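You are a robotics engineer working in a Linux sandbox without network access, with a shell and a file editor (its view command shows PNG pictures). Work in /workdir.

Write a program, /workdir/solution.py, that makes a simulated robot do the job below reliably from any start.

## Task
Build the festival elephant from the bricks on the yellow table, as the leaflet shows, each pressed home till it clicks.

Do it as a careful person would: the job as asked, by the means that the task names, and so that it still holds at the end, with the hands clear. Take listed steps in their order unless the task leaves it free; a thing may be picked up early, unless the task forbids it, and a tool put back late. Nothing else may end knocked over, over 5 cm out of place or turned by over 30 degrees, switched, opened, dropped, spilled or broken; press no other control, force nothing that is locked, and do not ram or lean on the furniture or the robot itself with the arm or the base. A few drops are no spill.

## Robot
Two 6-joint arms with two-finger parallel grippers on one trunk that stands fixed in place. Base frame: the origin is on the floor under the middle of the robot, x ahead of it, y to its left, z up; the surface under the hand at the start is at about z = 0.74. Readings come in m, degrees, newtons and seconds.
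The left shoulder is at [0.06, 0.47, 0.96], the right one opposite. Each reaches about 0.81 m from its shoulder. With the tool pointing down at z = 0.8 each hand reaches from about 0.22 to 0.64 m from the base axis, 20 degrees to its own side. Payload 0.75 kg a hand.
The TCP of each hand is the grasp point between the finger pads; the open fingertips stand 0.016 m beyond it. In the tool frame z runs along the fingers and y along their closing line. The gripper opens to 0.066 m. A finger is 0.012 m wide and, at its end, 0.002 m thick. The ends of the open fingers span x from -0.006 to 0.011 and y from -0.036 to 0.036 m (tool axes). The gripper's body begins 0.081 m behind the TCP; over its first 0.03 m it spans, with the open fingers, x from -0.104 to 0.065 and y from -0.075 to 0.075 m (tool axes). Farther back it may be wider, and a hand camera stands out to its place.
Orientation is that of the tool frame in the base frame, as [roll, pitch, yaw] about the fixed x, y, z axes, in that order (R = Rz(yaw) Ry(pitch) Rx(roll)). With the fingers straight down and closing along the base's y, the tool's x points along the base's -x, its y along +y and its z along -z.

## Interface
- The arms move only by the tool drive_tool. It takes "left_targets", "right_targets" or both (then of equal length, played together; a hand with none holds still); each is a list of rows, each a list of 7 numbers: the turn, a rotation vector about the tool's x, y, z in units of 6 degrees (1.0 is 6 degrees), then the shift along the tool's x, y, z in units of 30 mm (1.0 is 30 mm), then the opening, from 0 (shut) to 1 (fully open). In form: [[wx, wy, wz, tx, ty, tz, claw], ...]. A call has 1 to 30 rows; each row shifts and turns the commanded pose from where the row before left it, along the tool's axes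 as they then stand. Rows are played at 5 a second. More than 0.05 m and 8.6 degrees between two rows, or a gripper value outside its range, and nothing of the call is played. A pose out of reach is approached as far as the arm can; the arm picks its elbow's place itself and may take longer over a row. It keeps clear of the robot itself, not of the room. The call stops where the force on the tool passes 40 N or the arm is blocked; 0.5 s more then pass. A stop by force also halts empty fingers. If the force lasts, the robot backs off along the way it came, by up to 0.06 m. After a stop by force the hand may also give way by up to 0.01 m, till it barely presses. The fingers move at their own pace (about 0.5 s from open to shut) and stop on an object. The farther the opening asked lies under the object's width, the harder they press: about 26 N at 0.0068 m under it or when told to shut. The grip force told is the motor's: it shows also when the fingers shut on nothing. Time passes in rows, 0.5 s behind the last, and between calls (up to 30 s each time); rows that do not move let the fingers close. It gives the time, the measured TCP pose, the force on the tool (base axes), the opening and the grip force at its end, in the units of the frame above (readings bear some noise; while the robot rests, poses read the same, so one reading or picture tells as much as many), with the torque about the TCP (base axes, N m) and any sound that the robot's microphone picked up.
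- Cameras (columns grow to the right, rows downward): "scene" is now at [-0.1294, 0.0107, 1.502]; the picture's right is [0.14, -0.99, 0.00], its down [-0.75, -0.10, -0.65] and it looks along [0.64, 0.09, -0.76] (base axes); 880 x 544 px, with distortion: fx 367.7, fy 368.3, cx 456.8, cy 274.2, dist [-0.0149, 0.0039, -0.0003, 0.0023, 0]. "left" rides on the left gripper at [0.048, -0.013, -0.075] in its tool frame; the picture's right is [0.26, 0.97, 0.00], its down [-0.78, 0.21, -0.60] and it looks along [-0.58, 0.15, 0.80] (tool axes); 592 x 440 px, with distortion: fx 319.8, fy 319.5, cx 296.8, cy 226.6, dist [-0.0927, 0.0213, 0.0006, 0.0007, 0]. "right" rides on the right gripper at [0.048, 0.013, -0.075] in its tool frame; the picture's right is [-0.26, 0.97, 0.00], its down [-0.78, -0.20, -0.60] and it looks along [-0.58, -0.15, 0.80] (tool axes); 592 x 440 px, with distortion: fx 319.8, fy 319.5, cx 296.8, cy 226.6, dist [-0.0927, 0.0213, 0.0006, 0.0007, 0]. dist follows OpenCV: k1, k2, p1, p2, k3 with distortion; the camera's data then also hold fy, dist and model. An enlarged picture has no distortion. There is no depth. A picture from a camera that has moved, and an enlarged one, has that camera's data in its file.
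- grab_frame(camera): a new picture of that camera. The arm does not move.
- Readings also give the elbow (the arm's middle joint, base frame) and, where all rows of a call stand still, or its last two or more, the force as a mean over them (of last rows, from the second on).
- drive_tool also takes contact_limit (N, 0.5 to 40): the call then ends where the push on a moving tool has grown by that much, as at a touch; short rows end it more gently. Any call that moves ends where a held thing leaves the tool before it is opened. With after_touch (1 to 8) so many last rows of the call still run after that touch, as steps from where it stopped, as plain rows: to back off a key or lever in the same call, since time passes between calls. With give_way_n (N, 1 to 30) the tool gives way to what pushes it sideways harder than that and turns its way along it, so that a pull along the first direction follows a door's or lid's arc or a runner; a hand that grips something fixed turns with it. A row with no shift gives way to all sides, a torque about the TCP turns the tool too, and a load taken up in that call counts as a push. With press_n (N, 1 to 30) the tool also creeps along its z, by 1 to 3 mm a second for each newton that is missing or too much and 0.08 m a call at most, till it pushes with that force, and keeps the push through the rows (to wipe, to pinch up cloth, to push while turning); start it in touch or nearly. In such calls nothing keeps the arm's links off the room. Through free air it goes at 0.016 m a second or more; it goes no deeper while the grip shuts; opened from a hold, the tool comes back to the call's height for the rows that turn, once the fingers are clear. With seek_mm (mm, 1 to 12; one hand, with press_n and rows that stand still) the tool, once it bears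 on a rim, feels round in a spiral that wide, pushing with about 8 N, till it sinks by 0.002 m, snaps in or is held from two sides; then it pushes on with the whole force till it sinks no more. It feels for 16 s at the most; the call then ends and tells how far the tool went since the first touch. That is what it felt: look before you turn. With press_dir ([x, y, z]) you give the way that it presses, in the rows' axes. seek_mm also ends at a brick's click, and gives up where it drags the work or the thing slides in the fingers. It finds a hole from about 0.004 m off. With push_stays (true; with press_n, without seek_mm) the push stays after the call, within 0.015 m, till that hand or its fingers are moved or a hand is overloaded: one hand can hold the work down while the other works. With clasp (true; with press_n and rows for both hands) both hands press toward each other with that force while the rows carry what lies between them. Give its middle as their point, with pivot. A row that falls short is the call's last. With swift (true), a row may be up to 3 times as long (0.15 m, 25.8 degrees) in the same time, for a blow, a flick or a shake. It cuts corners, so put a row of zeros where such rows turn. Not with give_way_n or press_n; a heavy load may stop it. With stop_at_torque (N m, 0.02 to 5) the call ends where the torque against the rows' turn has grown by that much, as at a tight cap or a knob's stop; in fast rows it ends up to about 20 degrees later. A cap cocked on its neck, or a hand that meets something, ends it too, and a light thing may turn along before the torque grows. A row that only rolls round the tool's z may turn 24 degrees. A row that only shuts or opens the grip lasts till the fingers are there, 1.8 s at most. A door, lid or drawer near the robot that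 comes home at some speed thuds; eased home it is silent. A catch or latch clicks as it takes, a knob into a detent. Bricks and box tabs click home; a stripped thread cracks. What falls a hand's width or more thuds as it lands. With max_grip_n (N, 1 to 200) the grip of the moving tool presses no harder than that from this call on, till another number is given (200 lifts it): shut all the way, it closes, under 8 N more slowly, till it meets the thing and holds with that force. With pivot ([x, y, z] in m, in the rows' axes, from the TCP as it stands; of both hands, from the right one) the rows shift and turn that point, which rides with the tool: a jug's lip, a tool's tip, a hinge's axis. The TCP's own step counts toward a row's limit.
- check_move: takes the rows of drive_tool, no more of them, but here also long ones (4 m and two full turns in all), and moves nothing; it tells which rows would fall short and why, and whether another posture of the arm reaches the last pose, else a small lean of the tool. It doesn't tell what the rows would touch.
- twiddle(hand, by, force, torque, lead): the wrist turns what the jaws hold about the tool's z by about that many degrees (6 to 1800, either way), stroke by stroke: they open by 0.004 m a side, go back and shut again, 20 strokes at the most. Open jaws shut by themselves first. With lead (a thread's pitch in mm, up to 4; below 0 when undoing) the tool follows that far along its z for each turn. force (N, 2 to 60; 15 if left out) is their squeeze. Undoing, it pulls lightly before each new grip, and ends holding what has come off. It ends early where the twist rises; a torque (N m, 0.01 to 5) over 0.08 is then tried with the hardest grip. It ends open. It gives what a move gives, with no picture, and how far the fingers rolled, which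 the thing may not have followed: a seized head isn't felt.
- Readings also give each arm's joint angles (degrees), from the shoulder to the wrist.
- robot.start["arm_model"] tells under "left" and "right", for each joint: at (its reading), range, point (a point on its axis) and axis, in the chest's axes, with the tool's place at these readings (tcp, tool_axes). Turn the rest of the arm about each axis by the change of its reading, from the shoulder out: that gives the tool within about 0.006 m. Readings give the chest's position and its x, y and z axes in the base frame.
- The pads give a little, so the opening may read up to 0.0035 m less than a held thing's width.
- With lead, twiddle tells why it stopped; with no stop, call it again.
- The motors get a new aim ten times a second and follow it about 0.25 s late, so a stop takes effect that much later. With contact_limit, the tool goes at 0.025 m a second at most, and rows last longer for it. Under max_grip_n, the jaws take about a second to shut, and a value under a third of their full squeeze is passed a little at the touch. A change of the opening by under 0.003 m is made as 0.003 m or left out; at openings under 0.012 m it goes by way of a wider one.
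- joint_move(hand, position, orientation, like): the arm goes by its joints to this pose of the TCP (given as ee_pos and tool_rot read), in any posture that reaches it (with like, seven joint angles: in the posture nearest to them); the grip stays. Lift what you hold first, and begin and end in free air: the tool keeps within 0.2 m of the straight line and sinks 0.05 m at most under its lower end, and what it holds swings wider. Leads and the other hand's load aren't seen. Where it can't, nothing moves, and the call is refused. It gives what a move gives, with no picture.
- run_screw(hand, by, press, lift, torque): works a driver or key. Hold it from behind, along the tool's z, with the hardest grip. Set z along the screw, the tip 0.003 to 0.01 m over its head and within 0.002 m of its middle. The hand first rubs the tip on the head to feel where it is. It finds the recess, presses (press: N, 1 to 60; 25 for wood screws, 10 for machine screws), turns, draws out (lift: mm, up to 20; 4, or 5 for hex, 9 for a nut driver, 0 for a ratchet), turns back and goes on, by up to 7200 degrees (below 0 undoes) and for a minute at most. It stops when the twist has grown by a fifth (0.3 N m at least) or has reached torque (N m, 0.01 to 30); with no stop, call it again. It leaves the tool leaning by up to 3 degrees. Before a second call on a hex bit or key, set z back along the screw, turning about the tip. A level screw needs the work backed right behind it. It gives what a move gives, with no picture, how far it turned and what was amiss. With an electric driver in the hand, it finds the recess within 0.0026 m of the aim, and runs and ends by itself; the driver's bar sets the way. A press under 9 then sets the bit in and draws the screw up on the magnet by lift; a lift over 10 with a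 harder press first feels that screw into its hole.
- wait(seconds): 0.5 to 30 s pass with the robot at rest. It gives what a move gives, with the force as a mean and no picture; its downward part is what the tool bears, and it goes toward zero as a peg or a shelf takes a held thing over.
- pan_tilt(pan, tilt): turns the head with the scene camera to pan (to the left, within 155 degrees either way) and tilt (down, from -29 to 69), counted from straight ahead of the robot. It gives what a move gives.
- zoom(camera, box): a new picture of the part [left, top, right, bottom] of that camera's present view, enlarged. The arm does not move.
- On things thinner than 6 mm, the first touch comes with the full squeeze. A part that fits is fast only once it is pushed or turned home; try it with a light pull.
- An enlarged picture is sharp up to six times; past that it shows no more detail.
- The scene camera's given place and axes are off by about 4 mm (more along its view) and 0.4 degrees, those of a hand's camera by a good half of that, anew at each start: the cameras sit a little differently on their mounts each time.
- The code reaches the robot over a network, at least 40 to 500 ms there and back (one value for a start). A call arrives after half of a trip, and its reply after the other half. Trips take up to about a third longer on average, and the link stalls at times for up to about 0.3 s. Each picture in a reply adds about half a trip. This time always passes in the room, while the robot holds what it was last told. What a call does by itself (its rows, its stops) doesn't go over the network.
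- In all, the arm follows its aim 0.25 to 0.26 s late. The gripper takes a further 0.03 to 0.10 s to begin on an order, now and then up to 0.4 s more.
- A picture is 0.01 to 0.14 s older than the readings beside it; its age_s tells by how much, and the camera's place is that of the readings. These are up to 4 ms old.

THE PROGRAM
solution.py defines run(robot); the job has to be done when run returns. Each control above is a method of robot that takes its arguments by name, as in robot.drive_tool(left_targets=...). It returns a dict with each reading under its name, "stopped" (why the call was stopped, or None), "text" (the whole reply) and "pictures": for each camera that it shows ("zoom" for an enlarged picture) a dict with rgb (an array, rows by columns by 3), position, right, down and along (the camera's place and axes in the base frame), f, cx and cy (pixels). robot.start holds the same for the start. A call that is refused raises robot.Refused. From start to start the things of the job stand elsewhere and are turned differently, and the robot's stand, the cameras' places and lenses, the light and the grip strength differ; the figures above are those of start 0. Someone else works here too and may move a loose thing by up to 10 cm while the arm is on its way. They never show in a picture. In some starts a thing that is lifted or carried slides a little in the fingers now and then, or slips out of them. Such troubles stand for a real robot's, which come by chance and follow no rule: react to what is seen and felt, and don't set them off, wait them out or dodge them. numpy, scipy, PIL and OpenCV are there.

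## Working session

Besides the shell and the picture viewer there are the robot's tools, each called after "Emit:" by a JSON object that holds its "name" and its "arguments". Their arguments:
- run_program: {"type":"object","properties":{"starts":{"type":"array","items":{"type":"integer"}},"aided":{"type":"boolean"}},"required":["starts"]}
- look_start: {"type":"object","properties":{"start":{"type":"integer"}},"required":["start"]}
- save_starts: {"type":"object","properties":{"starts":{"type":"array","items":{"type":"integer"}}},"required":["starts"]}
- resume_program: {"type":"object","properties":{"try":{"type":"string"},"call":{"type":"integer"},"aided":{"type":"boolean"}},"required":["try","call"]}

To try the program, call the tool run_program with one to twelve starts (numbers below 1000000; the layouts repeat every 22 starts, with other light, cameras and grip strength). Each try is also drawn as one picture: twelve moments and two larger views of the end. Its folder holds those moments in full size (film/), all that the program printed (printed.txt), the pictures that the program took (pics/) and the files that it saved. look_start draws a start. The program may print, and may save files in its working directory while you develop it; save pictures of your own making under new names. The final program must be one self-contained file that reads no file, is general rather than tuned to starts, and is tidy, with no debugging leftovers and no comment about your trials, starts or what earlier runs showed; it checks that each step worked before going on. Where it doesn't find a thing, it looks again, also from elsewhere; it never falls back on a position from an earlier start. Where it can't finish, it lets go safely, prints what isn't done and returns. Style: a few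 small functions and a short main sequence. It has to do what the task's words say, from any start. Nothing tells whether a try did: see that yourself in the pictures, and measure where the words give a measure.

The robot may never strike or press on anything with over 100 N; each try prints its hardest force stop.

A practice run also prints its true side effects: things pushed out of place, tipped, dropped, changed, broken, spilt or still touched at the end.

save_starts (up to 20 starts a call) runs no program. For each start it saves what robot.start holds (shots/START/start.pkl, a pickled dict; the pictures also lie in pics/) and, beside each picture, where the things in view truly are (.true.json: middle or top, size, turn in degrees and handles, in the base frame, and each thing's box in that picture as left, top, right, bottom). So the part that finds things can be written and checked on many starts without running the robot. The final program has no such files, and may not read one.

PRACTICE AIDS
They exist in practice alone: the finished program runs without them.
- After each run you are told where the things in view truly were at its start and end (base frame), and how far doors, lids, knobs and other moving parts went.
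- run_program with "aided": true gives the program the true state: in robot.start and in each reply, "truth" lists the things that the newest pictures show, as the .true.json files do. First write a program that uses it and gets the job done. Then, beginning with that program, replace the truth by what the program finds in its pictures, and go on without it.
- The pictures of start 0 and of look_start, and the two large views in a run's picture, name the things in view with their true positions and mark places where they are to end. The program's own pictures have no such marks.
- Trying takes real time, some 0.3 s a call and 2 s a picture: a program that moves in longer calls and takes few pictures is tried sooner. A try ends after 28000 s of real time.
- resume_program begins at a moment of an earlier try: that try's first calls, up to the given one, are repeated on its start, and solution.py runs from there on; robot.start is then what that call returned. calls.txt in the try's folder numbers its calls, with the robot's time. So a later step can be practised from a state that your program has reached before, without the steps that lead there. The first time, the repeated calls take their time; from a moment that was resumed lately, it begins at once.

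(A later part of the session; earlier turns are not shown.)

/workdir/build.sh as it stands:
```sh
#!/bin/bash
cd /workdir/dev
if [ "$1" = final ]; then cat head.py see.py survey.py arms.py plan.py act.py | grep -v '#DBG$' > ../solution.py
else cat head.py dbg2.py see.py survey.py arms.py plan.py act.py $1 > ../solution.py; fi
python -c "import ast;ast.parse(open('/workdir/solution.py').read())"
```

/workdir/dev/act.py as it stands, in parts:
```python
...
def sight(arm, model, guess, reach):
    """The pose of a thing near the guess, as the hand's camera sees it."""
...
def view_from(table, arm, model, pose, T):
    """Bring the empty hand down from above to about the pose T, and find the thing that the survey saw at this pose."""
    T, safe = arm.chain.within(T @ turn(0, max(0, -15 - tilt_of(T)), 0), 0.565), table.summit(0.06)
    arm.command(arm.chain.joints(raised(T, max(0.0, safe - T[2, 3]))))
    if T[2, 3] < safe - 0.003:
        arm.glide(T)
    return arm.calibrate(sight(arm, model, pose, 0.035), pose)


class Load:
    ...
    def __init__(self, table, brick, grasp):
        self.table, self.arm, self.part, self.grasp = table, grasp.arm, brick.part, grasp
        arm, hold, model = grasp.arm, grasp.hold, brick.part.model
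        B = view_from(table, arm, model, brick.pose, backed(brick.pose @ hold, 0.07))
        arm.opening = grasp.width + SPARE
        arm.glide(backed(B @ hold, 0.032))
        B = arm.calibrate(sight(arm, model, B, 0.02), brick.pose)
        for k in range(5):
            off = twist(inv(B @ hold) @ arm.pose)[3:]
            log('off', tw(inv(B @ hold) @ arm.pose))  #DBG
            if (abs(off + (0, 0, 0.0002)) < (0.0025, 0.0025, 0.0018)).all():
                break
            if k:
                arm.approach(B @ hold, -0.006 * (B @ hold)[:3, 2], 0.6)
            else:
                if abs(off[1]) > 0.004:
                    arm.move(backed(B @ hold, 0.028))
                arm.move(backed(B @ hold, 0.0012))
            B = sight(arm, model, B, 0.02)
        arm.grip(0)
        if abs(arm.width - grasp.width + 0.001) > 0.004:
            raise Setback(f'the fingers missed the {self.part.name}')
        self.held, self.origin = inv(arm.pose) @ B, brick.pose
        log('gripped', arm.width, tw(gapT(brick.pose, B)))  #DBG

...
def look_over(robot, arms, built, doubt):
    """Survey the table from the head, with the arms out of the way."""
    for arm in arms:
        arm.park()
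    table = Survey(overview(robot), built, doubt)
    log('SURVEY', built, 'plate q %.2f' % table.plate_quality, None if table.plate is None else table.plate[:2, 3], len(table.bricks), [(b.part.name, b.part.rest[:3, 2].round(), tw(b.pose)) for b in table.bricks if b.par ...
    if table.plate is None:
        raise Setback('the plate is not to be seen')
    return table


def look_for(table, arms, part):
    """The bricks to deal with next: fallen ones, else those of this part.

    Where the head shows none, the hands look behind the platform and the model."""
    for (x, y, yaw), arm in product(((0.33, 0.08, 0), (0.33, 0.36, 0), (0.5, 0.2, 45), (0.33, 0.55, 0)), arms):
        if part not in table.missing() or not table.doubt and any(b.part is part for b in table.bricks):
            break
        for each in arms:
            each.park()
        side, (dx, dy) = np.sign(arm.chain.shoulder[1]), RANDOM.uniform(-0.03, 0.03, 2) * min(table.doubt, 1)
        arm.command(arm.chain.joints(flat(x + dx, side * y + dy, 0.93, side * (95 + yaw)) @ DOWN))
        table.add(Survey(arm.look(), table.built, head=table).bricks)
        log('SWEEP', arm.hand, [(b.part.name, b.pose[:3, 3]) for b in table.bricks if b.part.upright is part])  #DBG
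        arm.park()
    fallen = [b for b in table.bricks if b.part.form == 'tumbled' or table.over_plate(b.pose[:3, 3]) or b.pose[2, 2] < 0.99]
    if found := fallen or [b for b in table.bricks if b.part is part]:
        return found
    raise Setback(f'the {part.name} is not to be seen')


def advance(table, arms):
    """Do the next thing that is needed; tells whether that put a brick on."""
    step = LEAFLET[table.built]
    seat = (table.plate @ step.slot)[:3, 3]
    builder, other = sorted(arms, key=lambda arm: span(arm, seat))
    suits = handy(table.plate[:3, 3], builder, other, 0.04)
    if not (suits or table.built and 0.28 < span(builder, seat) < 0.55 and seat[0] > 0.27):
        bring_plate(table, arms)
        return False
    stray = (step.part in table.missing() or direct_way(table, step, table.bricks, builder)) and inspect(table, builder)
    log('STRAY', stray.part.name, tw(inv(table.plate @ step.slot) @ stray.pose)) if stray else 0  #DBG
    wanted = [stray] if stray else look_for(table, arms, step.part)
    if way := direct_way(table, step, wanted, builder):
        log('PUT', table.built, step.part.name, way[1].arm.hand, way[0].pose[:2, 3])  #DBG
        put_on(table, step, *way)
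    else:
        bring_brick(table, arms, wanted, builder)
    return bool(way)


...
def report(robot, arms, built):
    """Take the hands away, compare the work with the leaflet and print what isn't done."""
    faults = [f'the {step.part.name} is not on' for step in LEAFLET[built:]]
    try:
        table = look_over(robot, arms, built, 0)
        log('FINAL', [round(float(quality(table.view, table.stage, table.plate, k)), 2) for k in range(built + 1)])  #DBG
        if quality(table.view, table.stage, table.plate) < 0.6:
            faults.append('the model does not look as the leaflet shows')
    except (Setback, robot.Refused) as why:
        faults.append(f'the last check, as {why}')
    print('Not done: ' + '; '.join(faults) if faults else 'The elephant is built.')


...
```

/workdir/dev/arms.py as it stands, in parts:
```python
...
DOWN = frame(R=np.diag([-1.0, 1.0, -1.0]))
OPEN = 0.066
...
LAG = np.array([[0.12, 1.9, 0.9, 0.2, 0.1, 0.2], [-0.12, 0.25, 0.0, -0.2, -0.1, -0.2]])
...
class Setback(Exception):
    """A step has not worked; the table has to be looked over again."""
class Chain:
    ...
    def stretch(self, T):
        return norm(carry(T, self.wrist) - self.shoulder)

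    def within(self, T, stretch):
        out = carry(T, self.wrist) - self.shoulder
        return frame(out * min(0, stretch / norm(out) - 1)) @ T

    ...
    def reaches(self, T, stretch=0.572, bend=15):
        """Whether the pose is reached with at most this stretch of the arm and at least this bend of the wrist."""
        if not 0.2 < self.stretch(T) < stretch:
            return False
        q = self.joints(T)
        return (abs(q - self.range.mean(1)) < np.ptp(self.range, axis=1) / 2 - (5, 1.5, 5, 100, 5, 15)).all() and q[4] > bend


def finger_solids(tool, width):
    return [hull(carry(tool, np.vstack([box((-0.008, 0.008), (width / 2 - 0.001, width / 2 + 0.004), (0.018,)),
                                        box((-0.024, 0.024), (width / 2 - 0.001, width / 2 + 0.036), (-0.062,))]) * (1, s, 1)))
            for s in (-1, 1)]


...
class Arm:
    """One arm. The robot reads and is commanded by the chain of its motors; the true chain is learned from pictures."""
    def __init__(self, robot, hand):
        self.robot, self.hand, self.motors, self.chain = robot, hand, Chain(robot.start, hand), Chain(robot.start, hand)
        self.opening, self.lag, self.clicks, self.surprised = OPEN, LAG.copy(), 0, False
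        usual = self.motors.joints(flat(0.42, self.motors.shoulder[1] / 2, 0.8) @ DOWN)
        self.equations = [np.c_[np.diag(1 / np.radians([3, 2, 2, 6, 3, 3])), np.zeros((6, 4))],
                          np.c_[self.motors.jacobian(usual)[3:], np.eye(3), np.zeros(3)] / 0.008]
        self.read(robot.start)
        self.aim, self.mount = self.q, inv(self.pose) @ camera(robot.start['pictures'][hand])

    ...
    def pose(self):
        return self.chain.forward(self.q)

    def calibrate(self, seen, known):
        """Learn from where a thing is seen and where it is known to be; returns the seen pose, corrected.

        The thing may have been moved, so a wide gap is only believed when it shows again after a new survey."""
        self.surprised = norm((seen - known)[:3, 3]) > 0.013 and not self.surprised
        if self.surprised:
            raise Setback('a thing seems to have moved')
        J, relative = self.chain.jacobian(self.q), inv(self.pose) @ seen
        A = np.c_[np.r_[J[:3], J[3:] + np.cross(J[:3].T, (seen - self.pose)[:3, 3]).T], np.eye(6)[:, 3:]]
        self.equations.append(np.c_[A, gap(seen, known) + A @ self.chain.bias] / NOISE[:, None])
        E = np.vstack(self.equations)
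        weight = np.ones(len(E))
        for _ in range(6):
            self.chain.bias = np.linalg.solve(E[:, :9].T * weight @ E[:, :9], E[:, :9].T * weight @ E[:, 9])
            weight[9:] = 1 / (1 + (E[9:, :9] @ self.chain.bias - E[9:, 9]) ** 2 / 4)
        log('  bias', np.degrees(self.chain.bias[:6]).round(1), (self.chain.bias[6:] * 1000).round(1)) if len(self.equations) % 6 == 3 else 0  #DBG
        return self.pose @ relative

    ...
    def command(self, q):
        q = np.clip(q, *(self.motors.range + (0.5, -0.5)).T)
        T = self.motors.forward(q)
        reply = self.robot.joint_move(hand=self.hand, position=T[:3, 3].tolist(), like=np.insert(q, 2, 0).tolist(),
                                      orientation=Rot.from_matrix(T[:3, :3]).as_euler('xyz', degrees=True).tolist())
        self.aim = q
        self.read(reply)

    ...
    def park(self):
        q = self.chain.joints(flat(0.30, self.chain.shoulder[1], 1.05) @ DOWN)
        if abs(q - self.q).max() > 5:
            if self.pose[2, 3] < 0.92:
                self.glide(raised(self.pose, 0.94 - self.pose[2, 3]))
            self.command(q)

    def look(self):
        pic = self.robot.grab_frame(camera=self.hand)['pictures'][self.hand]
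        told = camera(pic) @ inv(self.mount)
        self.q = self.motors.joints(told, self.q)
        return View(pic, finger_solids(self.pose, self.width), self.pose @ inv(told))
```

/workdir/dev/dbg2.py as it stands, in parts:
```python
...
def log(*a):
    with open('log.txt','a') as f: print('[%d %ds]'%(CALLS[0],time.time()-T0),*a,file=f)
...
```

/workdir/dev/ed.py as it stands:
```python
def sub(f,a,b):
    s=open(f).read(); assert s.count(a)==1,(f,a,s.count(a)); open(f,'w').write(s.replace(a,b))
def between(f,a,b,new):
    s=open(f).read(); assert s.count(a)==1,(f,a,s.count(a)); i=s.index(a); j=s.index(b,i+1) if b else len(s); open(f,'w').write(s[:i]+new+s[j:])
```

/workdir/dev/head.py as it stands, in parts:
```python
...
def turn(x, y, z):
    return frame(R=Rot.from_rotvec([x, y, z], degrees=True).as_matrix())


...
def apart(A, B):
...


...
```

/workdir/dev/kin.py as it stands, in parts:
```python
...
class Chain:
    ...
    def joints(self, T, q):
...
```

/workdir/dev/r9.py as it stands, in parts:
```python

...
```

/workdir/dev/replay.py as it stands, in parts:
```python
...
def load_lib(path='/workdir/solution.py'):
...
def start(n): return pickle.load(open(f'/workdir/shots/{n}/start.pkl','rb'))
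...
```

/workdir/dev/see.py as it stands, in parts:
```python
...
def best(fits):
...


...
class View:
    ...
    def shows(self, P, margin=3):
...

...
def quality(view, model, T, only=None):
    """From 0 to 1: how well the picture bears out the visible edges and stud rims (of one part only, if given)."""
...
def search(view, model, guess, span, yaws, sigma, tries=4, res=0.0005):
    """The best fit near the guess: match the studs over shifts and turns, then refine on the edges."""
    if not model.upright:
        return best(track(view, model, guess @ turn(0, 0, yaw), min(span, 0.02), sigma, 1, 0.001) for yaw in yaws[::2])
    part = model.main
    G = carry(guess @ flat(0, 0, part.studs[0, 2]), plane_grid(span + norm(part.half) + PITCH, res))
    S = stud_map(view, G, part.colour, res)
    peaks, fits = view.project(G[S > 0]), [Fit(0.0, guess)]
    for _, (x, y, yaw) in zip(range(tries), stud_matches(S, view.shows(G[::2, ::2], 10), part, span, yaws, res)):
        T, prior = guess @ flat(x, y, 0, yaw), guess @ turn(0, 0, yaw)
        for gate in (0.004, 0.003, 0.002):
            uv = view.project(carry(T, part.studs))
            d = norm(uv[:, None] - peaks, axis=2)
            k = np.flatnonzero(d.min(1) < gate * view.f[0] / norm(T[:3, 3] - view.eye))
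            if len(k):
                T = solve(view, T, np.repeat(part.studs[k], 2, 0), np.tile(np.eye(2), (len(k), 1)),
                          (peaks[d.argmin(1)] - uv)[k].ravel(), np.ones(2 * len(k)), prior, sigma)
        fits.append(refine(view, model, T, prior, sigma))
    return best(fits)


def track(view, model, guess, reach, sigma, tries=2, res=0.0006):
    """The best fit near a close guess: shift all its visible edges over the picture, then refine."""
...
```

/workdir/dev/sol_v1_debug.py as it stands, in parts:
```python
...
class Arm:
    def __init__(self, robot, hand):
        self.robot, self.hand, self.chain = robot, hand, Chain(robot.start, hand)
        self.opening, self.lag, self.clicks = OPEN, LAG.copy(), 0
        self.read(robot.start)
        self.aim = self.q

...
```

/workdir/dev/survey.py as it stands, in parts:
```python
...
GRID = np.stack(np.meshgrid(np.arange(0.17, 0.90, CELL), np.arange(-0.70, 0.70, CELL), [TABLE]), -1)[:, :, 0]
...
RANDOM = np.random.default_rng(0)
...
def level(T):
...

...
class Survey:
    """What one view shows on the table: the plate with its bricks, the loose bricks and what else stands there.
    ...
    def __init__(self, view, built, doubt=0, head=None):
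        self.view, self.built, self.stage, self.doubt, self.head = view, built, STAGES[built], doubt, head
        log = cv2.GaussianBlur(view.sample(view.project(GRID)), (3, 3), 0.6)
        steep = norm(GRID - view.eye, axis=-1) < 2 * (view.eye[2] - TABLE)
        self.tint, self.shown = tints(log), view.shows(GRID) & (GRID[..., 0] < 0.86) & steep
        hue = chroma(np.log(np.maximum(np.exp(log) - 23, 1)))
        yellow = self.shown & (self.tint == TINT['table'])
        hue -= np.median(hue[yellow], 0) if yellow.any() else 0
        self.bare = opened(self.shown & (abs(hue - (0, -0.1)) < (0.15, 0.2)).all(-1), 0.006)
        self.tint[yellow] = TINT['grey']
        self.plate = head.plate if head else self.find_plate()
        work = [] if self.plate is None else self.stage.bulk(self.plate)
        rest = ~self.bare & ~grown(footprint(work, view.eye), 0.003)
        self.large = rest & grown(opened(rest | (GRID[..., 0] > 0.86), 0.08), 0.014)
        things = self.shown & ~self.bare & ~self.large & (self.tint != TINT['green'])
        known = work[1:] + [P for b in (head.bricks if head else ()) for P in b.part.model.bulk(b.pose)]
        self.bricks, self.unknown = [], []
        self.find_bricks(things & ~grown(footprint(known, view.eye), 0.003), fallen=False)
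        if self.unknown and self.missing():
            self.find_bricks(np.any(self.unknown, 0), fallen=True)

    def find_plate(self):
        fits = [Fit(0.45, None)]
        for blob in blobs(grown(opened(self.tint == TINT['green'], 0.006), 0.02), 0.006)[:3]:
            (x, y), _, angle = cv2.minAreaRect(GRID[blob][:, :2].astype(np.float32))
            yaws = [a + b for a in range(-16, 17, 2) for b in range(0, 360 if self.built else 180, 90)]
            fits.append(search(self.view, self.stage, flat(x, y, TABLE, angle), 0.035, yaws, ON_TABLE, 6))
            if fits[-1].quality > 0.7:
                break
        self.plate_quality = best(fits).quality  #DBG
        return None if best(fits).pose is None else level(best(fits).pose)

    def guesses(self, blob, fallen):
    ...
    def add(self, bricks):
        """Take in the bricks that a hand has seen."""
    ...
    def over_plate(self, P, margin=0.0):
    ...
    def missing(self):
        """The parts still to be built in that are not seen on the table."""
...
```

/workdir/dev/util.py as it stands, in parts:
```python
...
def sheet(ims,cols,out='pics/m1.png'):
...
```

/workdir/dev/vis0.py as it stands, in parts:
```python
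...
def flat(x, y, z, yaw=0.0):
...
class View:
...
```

View /workdir/pics/m1.png

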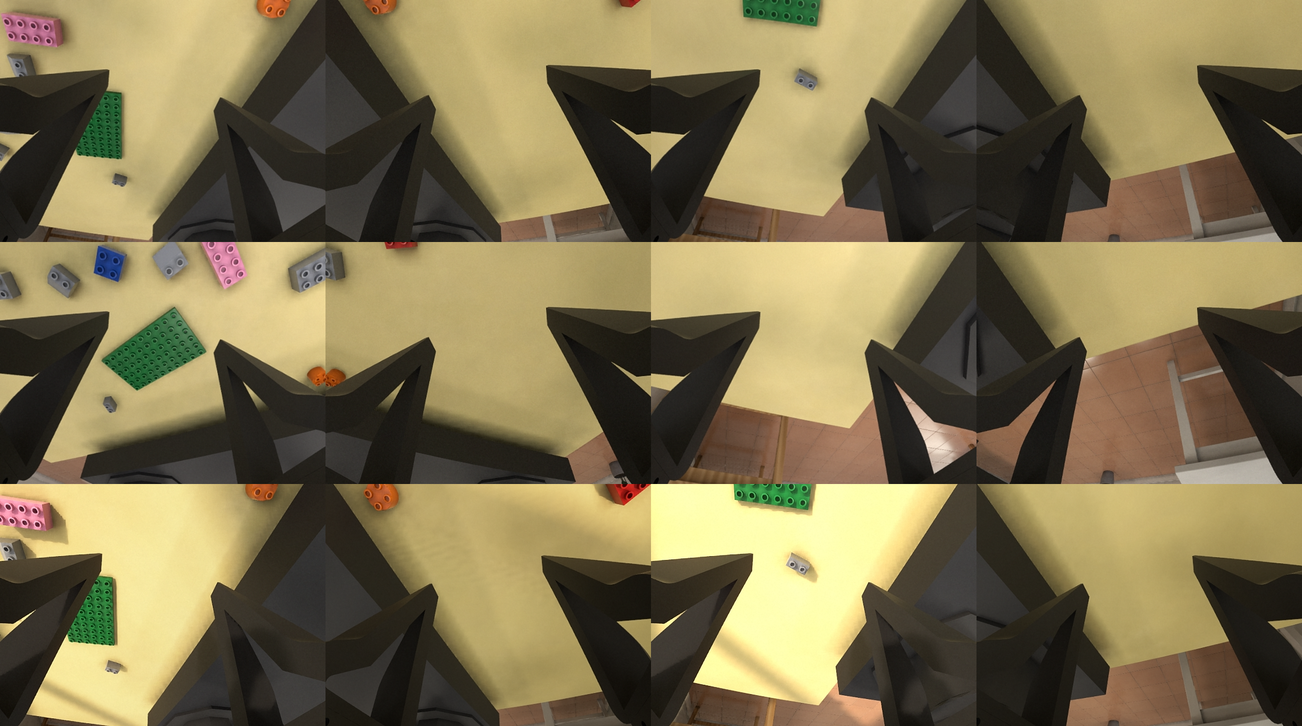

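```bash
cd /workdir/dev && cat > t50.py <<'EOF'
from replay import *
from util import sheet
L=load_lib(); np.set_printoptions(precision=3,suppress=True,linewidth=200)
S=start(4)
class R: start=S
arms=[L.Arm(R,h) for h in ('left','right')]
print(arms[0].chain.range)
ims=[]
for x0,z0,yaw in ((0.23,0.93,180),(0.23,0.95,165),(0.23,0.95,195),(0.25,0.95,195)):
    tot=np.zeros(L.GRID.shape[:2],int)
    for y in (0.08,-0.08,0.33,-0.33):
        arm=arms[y<0]; T=L.flat(x0,y,z0,np.sign(y)*yaw)@L.DOWN
        print(y,arm.chain.reaches(T),arm.chain.joints(T).round())
        C=T@arm.mount; p=dict(S['pictures'][arm.hand],position=C[:3,3],right=C[:3,0],down=C[:3,1],along=C[:3,2])
        v=L.View(p,L.finger_solids(T,0.066)+[L.PLATFORM])
        sh=v.shows(L.GRID)&v.shows(L.GRID+(0,0,0.024))&(np.linalg.norm(L.GRID-v.eye,axis=-1)<2*(v.eye[2]-0.74))
        tot+=sh
    im=np.dstack([tot*60]*3).astype(np.uint8)[:,:150]; im[:,35,0]=255; im[:,9,2]=255; im[::50,:,1]=150
    ims.append(np.pad(im,((0,0),(0,10),(0,0)),constant_values=255))
sheet(ims,4,'../pics/m1.png')
EOF
python t50.py
```

```text
[[-175.  175.]
 [-104.   70.]
 [   2.  178.]
 [-175.  175.]
 [-105.  126.]
 [-175.  175.]]
0.08 True [  66.   17.   93.   -0.   70. -114.]
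-0.08 True [  66.   17.   93.   -0.   70. -114.]
0.33 True [  39.  -20.  137.   -0.   64. -141.]
-0.33 True [  40.  -20.  137.   -0.   64. -141.]
0.08 True [  66.   15.   91.   -0.   74. -129.]
-0.08 True [  66.   16.   91.   -0.   74. -129.]
0.33 True [  39.  -22.  134.   -0.   68. -156.]
-0.33 True [  40.  -22.  134.   -0.   68. -156.]
0.08 True [ 66.  15.  91.  -0.  74. -99.]
-0.08 True [ 66.  16.  91.  -0.  74. -99.]
0.33 True [  39.  -22.  134.   -0.   68. -126.]
-0.33 True [  40.  -22.  134.   -0.   68. -126.]
0.08 True [  64.   17.   89.   -0.   75. -101.]
-0.08 True [  64.   17.   88.   -0.   75. -101.]
0.33 True [  36.  -19.  131.   -0.   68. -129.]
-0.33 True [  36.  -19.  131.   -0.   68. -129.]
```

View /workdir/pics/m1.png

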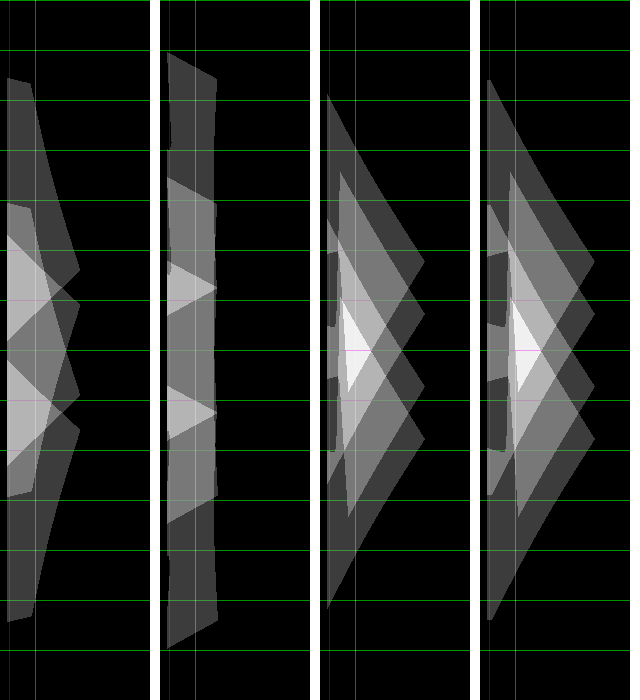

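```bash
cd /workdir/dev && mkdir -p bak6 && cp head.py see.py survey.py arms.py plan.py act.py bak6/ && cat > e60.py <<'EOF'
from ed import *
between('act.py','def look_for(','def advance(','''def lookouts(table, arms):
    """Arms and poses that show what the head can't make out, the strip behind the platform and what is behind the model."""
    spots = [(*GRID[blob].mean(0)[:2], 0) for blob in table.unknown] + [(*table.plate[:2, 3] + (0.08, 0), 100)]
    strip = [(x, y * side, yaw) for x, y, yaw in ((0.22, 0.06, 165), (0.22, 0.33, 165), (0.28, 0.02, 95), (0.28, 0.25, 95))
             for side in (1, -1)]
    for x, y, yaw in spots[:-1] + strip[:4] + spots[-1:] + strip[4:]:
        arm, whim = arms[int(y < 0)], RANDOM.uniform(-1, 1, 3) * min(table.doubt, 2)
        T = flat(x + 0.01 * whim[0], y + 0.02 * whim[1], 0.95, np.sign(y) * (yaw - 20 * abs(whim[2]))) @ DOWN
        if arm.chain.stretch(T) < 0.7:
            yield arm, arm.chain.within(T, 0.57)


def look_for(table, arms, part):
    """The bricks to deal with next: fallen ones, else those of this part. Where the head shows none, the hands search."""
    for arm, T in lookouts(table, arms):
        if part not in table.missing() or not table.doubt and any(b.part is part for b in table.bricks):
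            break
        for each in arms:
            each.park()
        arm.command(arm.chain.joints(T))
        table.add(Survey(arm.look(), table.built, head=table).bricks)
        log('SWEEP', arm.hand, T[:2, 3], [(b.part.name, b.pose[:3, 3]) for b in table.bricks if b.part.upright is part])  #DBG
        arm.park()
    fallen = [b for b in table.bricks if b.part.form == 'tumbled' or table.over_plate(b.pose[:3, 3]) or b.pose[2, 2] < 0.99]
    if found := fallen or [b for b in table.bricks if b.part is part]:
        return found
    raise Setback(f'the {part.name} is not to be seen')


''')
sub('survey.py','''        self.plate = head.plate if head else self.find_plate()
''','''        self.fit = head.fit if head else self.find_plate()
        self.plate = None if self.fit.pose is None else level(self.fit.pose)
''')
sub('survey.py','''        self.plate_quality = best(fits).quality  #DBG
        return None if best(fits).pose is None else level(best(fits).pose)
''','''        return best(fits)
''')
sub('act.py','table.plate_quality','table.fit.quality')
sub('act.py','quality(table.view, table.stage, table.plate, k)','quality(table.view, table.stage, table.fit.pose, k)')
sub('act.py','quality(table.view, table.stage, table.plate) < 0.6','table.fit.quality < 0.6')
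sub('see.py','''        return best(track(view, model, guess @ turn(0, 0, yaw), min(span, 0.02), sigma, 1, 0.001) for yaw in yaws[::2])
''','''        fits = [track(view, model, guess @ turn(0, 0, yaw), min(span, 0.02), sigma, 1, 0.001) for yaw in yaws[::2]]
        return max(fits, key=lambda fit: fit.quality - 0.02 * (apart(guess, fit.pose)[1] > 3))
''')
EOF
python e60.py && cd .. && ./build.sh r9.py
```

```text
(no output)
```

Emit:
{"name": "run_program", "arguments": {"starts": [4,26,48,3,25]}}

```text
start 4: the program ran to its end; ended at 32 s after 23 calls; force stops 0; side effects: none; picture: runs/038_start4/film.png
truly, at the start (base frame, m): green base plate middle [0.39, 0.274, 0.745], turned -79.0 degrees; grey two-by-two brick middle [0.592, 0.406, 0.752], turned -24.0 degrees; grey two-by-two brick middle [0.643, -0.058, 0.752], turned -68.0 degrees; grey two-by-six brick middle [0.609, 0.106, 0.752], turned 8.0 degrees; grey two-by-two sloped brick middle [0.513, 0.185, 0.752], turned 12.0 degrees; grey one-by-two brick middle [0.319, 0.417, 0.752], turned 169.0 degrees; red two-by-four brick middle [0.513, -0.08, 0.752], turned -154.0 degrees; grey two-by-four brick middle [0.427, 0.012, 0.752], turned -82.0 degrees; pink two-by-four brick middle [0.487, 0.125, 0.752], turned 9.0 degrees; grey two-by-two sloped brick middle [0.553, 0.326, 0.752], turned 110.0 degrees; blue two-by-two brick middle [0.542, 0.254, 0.752], turned -47.0 degrees; orange round brick middle [0.212, -0.001, 0.752], turned -170.0 degrees
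truly, at the end (base frame, m): green base plate middle [0.39, 0.274, 0.745], turned -79.0 degrees; grey two-by-two brick middle [0.592, 0.406, 0.752], turned -24.0 degrees; grey two-by-two brick middle [0.643, -0.058, 0.752], turned -68.0 degrees; grey two-by-six brick middle [0.609, 0.106, 0.752], turned 8.0 degrees; grey two-by-two sloped brick middle [0.513, 0.185, 0.752], turned 12.0 degrees; grey one-by-two brick middle [0.319, 0.417, 0.752], turned 169.0 degrees; red two-by-four brick middle [0.513, -0.08, 0.752], turned -154.0 degrees; grey two-by-four brick middle [0.427, 0.012, 0.752], turned -82.0 degrees; pink two-by-four brick middle [0.487, 0.125, 0.752], turned 9.0 degrees; grey two-by-two sloped brick middle [0.553, 0.326, 0.752], turned 110.0 degrees; blue two-by-two brick middle [0.542, 0.254, 0.752], turned -47.0 degrees; orange round brick middle [0.212, -0.001, 0.752], turned -170.0 degrees
['orange round']
[ 0.218 -0.002  0.74 ]

start 26: the program ran to its end; ended at 39 s after 23 calls; force stops 0; side effects: none; picture: runs/038_start26/film.png
truly, at the start (base frame, m): green base plate middle [0.39, 0.274, 0.745], turned -79.0 degrees; grey two-by-two brick middle [0.592, 0.406, 0.752], turned -24.0 degrees; grey two-by-two brick middle [0.643, -0.058, 0.752], turned -68.0 degrees; grey two-by-six brick middle [0.609, 0.106, 0.752], turned 8.0 degrees; grey two-by-two sloped brick middle [0.513, 0.185, 0.752], turned 12.0 degrees; grey one-by-two brick middle [0.319, 0.417, 0.752], turned 169.0 degrees; red two-by-four brick middle [0.513, -0.08, 0.752], turned -154.0 degrees; grey two-by-four brick middle [0.427, 0.012, 0.752], turned -82.0 degrees; pink two-by-four brick middle [0.487, 0.125, 0.752], turned 9.0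 degrees; grey two-by-two sloped brick middle [0.553, 0.326, 0.752], turned 110.0 degrees; blue two-by-two brick middle [0.542, 0.254, 0.752], turned -47.0 degrees; orange round brick middle [0.212, -0.001, 0.752], turned -170.0 degrees
truly, at the end (base frame, m): green base plate middle [0.39, 0.274, 0.745], turned -79.0 degrees; grey two-by-two brick middle [0.592, 0.406, 0.752], turned -24.0 degrees; grey two-by-two brick middle [0.643, -0.058, 0.752], turned -68.0 degrees; grey two-by-six brick middle [0.609, 0.106, 0.752], turned 8.0 degrees; grey two-by-two sloped brick middle [0.513, 0.185, 0.752], turned 12.0 degrees; grey one-by-two brick middle [0.319, 0.417, 0.752], turned 169.0 degrees; red two-by-four brick middle [0.513, -0.08, 0.752], turned -154.0 degrees; grey two-by-four brick middle [0.427, 0.012, 0.752], turned -82.0 degrees; pink two-by-four brick middle [0.487, 0.125, 0.752], turned 9.0 degrees; grey two-by-two sloped brick middle [0.553, 0.326, 0.752], turned 110.0 degrees; blue two-by-two brick middle [0.542, 0.254, 0.752], turned -47.0 degrees; orange round brick middle [0.212, -0.001, 0.752], turned -170.0 degrees
['orange round']
[0.226 0.003 0.74 ]

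start 48: the program ran to its end; ended at 31 s after 23 calls; force stops 0; side effects: none; picture: runs/038_start48/film.png
truly, at the start (base frame, m): green base plate middle [0.39, 0.274, 0.745], turned -79.0 degrees; grey two-by-two brick middle [0.592, 0.406, 0.752], turned -24.0 degrees; grey two-by-two brick middle [0.643, -0.058, 0.752], turned -68.0 degrees; grey two-by-six brick middle [0.609, 0.106, 0.752], turned 8.0 degrees; grey two-by-two sloped brick middle [0.513, 0.185, 0.752], turned 12.0 degrees; grey one-by-two brick middle [0.319, 0.417, 0.752], turned 169.0 degrees; red two-by-four brick middle [0.513, -0.08, 0.752], turned -154.0 degrees; grey two-by-four brick middle [0.427, 0.012, 0.752], turned -82.0 degrees; pink two-by-four brick middle [0.487, 0.125, 0.752], turned 9.0 degrees; grey two-by-two sloped brick middle [0.553, 0.326, 0.752], turned 110.0 degrees; blue two-by-two brick middle [0.542, 0.254, 0.752], turned -47.0 degrees; orange round brick middle [0.212, -0.001, 0.752], turned -170.0 degrees
truly, at the end (base frame, m): green base plate middle [0.39, 0.274, 0.745], turned -79.0 degrees; grey two-by-two brick middle [0.592, 0.406, 0.752], turned -24.0 degrees; grey two-by-two brick middle [0.643, -0.058, 0.752], turned -68.0 degrees; grey two-by-six brick middle [0.609, 0.106, 0.752], turned 8.0 degrees; grey two-by-two sloped brick middle [0.513, 0.185, 0.752], turned 12.0 degrees; grey one-by-two brick middle [0.319, 0.417, 0.752], turned 169.0 degrees; red two-by-four brick middle [0.513, -0.08, 0.752], turned -154.0 degrees; grey two-by-four brick middle [0.427, 0.012, 0.752], turned -82.0 degrees; pink two-by-four brick middle [0.487, 0.125, 0.752], turned 9.0 degrees; grey two-by-two sloped brick middle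 [0.553, 0.326, 0.752], turned 110.0 degrees; blue two-by-two brick middle [0.542, 0.254, 0.752], turned -47.0 degrees; orange round brick middle [0.212, -0.001, 0.752], turned -170.0 degrees
['orange round']
[0.213 0.001 0.74 ]

start 3: the program ran to its end; ended at 26 s after 20 calls; force stops 0; side effects: none; picture: runs/038_start3/film.png
truly, at the start (base frame, m): green base plate middle [0.302, 0.004, 0.745], turned -70.0 degrees; grey two-by-two brick middle [0.426, -0.138, 0.752], turned 115.0 degrees; grey two-by-two brick middle [0.564, -0.106, 0.752], turned 23.0 degrees; grey two-by-six brick middle [0.582, 0.099, 0.752], turned 60.0 degrees; grey two-by-two sloped brick middle [0.66, 0.1, 0.752], turned -162.0 degrees; grey one-by-two brick middle [0.396, 0.183, 0.752], turned 121.0 degrees; red two-by-four brick middle [0.469, -0.289, 0.752], turned 91.0 degrees; grey two-by-four brick middle [0.482, -0.132, 0.752], turned 82.0 degrees; pink two-by-four brick middle [0.287, -0.3, 0.752], turned -23.0 degrees; grey two-by-two sloped brick middle [0.485, 0.195, 0.752], turned 53.0 degrees; blue two-by-two brick middle [0.59, 0.306, 0.752], turned 21.0 degrees; orange round brick middle [0.547, 0.005, 0.752], turned 77.0 degrees
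truly, at the end (base frame, m): green base plate middle [0.302, 0.004, 0.745], turned -70.0 degrees; grey two-by-two brick middle [0.426, -0.138, 0.752], turned 115.0 degrees; grey two-by-two brick middle [0.564, -0.106, 0.752], turned 23.0 degrees; grey two-by-six brick middle [0.582, 0.099, 0.752], turned 60.0 degrees; grey two-by-two sloped brick middle [0.66, 0.1, 0.752], turned -162.0 degrees; grey one-by-two brick middle [0.396, 0.183, 0.752], turned 121.0 degrees; red two-by-four brick middle [0.469, -0.289, 0.752], turned 91.0 degrees; grey two-by-four brick middle [0.482, -0.132, 0.752], turned 82.0 degrees; pink two-by-four brick middle [0.287, -0.3, 0.752], turned -23.0 degrees; grey two-by-two sloped brick middle [0.485, 0.195, 0.752], turned 53.0 degrees; blue two-by-two brick middle [0.59, 0.306, 0.752], turned 21.0 degrees; orange round brick middle [0.547, 0.005, 0.752], turned 77.0 degrees
[]

start 25: the program ran to its end; ended at 28 s after 20 calls; force stops 0; side effects: none; picture: runs/038_start25/film.png
truly, at the start (base frame, m): green base plate middle [0.302, 0.004, 0.745], turned -70.0 degrees; grey two-by-two brick middle [0.426, -0.138, 0.752], turned 115.0 degrees; grey two-by-two brick middle [0.564, -0.106, 0.752], turned 23.0 degrees; grey two-by-six brick middle [0.582, 0.099, 0.752], turned 60.0 degrees; grey two-by-two sloped brick middle [0.66, 0.1, 0.752], turned -162.0 degrees; grey one-by-two brick middle [0.396, 0.183, 0.752], turned 121.0 degrees; red two-by-four brick middle [0.469, -0.289, 0.752], turned 91.0 degrees; grey two-by-four brick middle [0.482, -0.132, 0.752], turned 82.0 degrees; pink two-by-four brick middle [0.287, -0.3, 0.752], turned -23.0 degrees; grey two-by-two sloped brick middle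 [0.485, 0.195, 0.752], turned 53.0 degrees; blue two-by-two brick middle [0.59, 0.306, 0.752], turned 21.0 degrees; orange round brick middle [0.547, 0.004, 0.752], turned 77.0 degrees
truly, at the end (base frame, m): green base plate middle [0.302, 0.004, 0.745], turned -70.0 degrees; grey two-by-two brick middle [0.426, -0.138, 0.752], turned 115.0 degrees; grey two-by-two brick middle [0.564, -0.106, 0.752], turned 23.0 degrees; grey two-by-six brick middle [0.582, 0.099, 0.752], turned 60.0 degrees; grey two-by-two sloped brick middle [0.66, 0.1, 0.752], turned -162.0 degrees; grey one-by-two brick middle [0.396, 0.183, 0.752], turned 121.0 degrees; red two-by-four brick middle [0.469, -0.289, 0.752], turned 91.0 degrees; grey two-by-four brick middle [0.482, -0.132, 0.752], turned 82.0 degrees; pink two-by-four brick middle [0.287, -0.3, 0.752], turned -23.0 degrees; grey two-by-two sloped brick middle [0.485, 0.195, 0.752], turned 53.0 degrees; blue two-by-two brick middle [0.59, 0.306, 0.752], turned 21.0 degrees; orange round brick middle [0.547, 0.004, 0.752], turned 77.0 degrees
[]
```

```bash
cd /workdir/dev && cat > e61.py <<'EOF'
from ed import *
sub('arms.py','''    def calibrate(self, seen, known):''','''    def calibrate(self, seen, known, doubt):''')
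sub('arms.py','''        self.surprised = norm((seen - known)[:3, 3]) > 0.013 and not self.surprised
        if self.surprised:
''','''        if norm((seen - known)[:3, 3]) > 0.013 + 0.008 * doubt:
''')
sub('arms.py','self.opening, self.lag, self.clicks, self.surprised = OPEN, LAG.copy(), 0, False','self.opening, self.lag, self.clicks = OPEN, LAG.copy(), 0')
sub('act.py','sight(arm, model, pose, 0.035), pose)','sight(arm, model, pose, 0.035), pose, table.doubt)')
sub('act.py','sight(arm, model, B, 0.02), brick.pose)','sight(arm, model, B, 0.02), brick.pose, table.doubt)')
EOF
python e61.py && cd .. && ./build.sh
```

```text
(no output)
```

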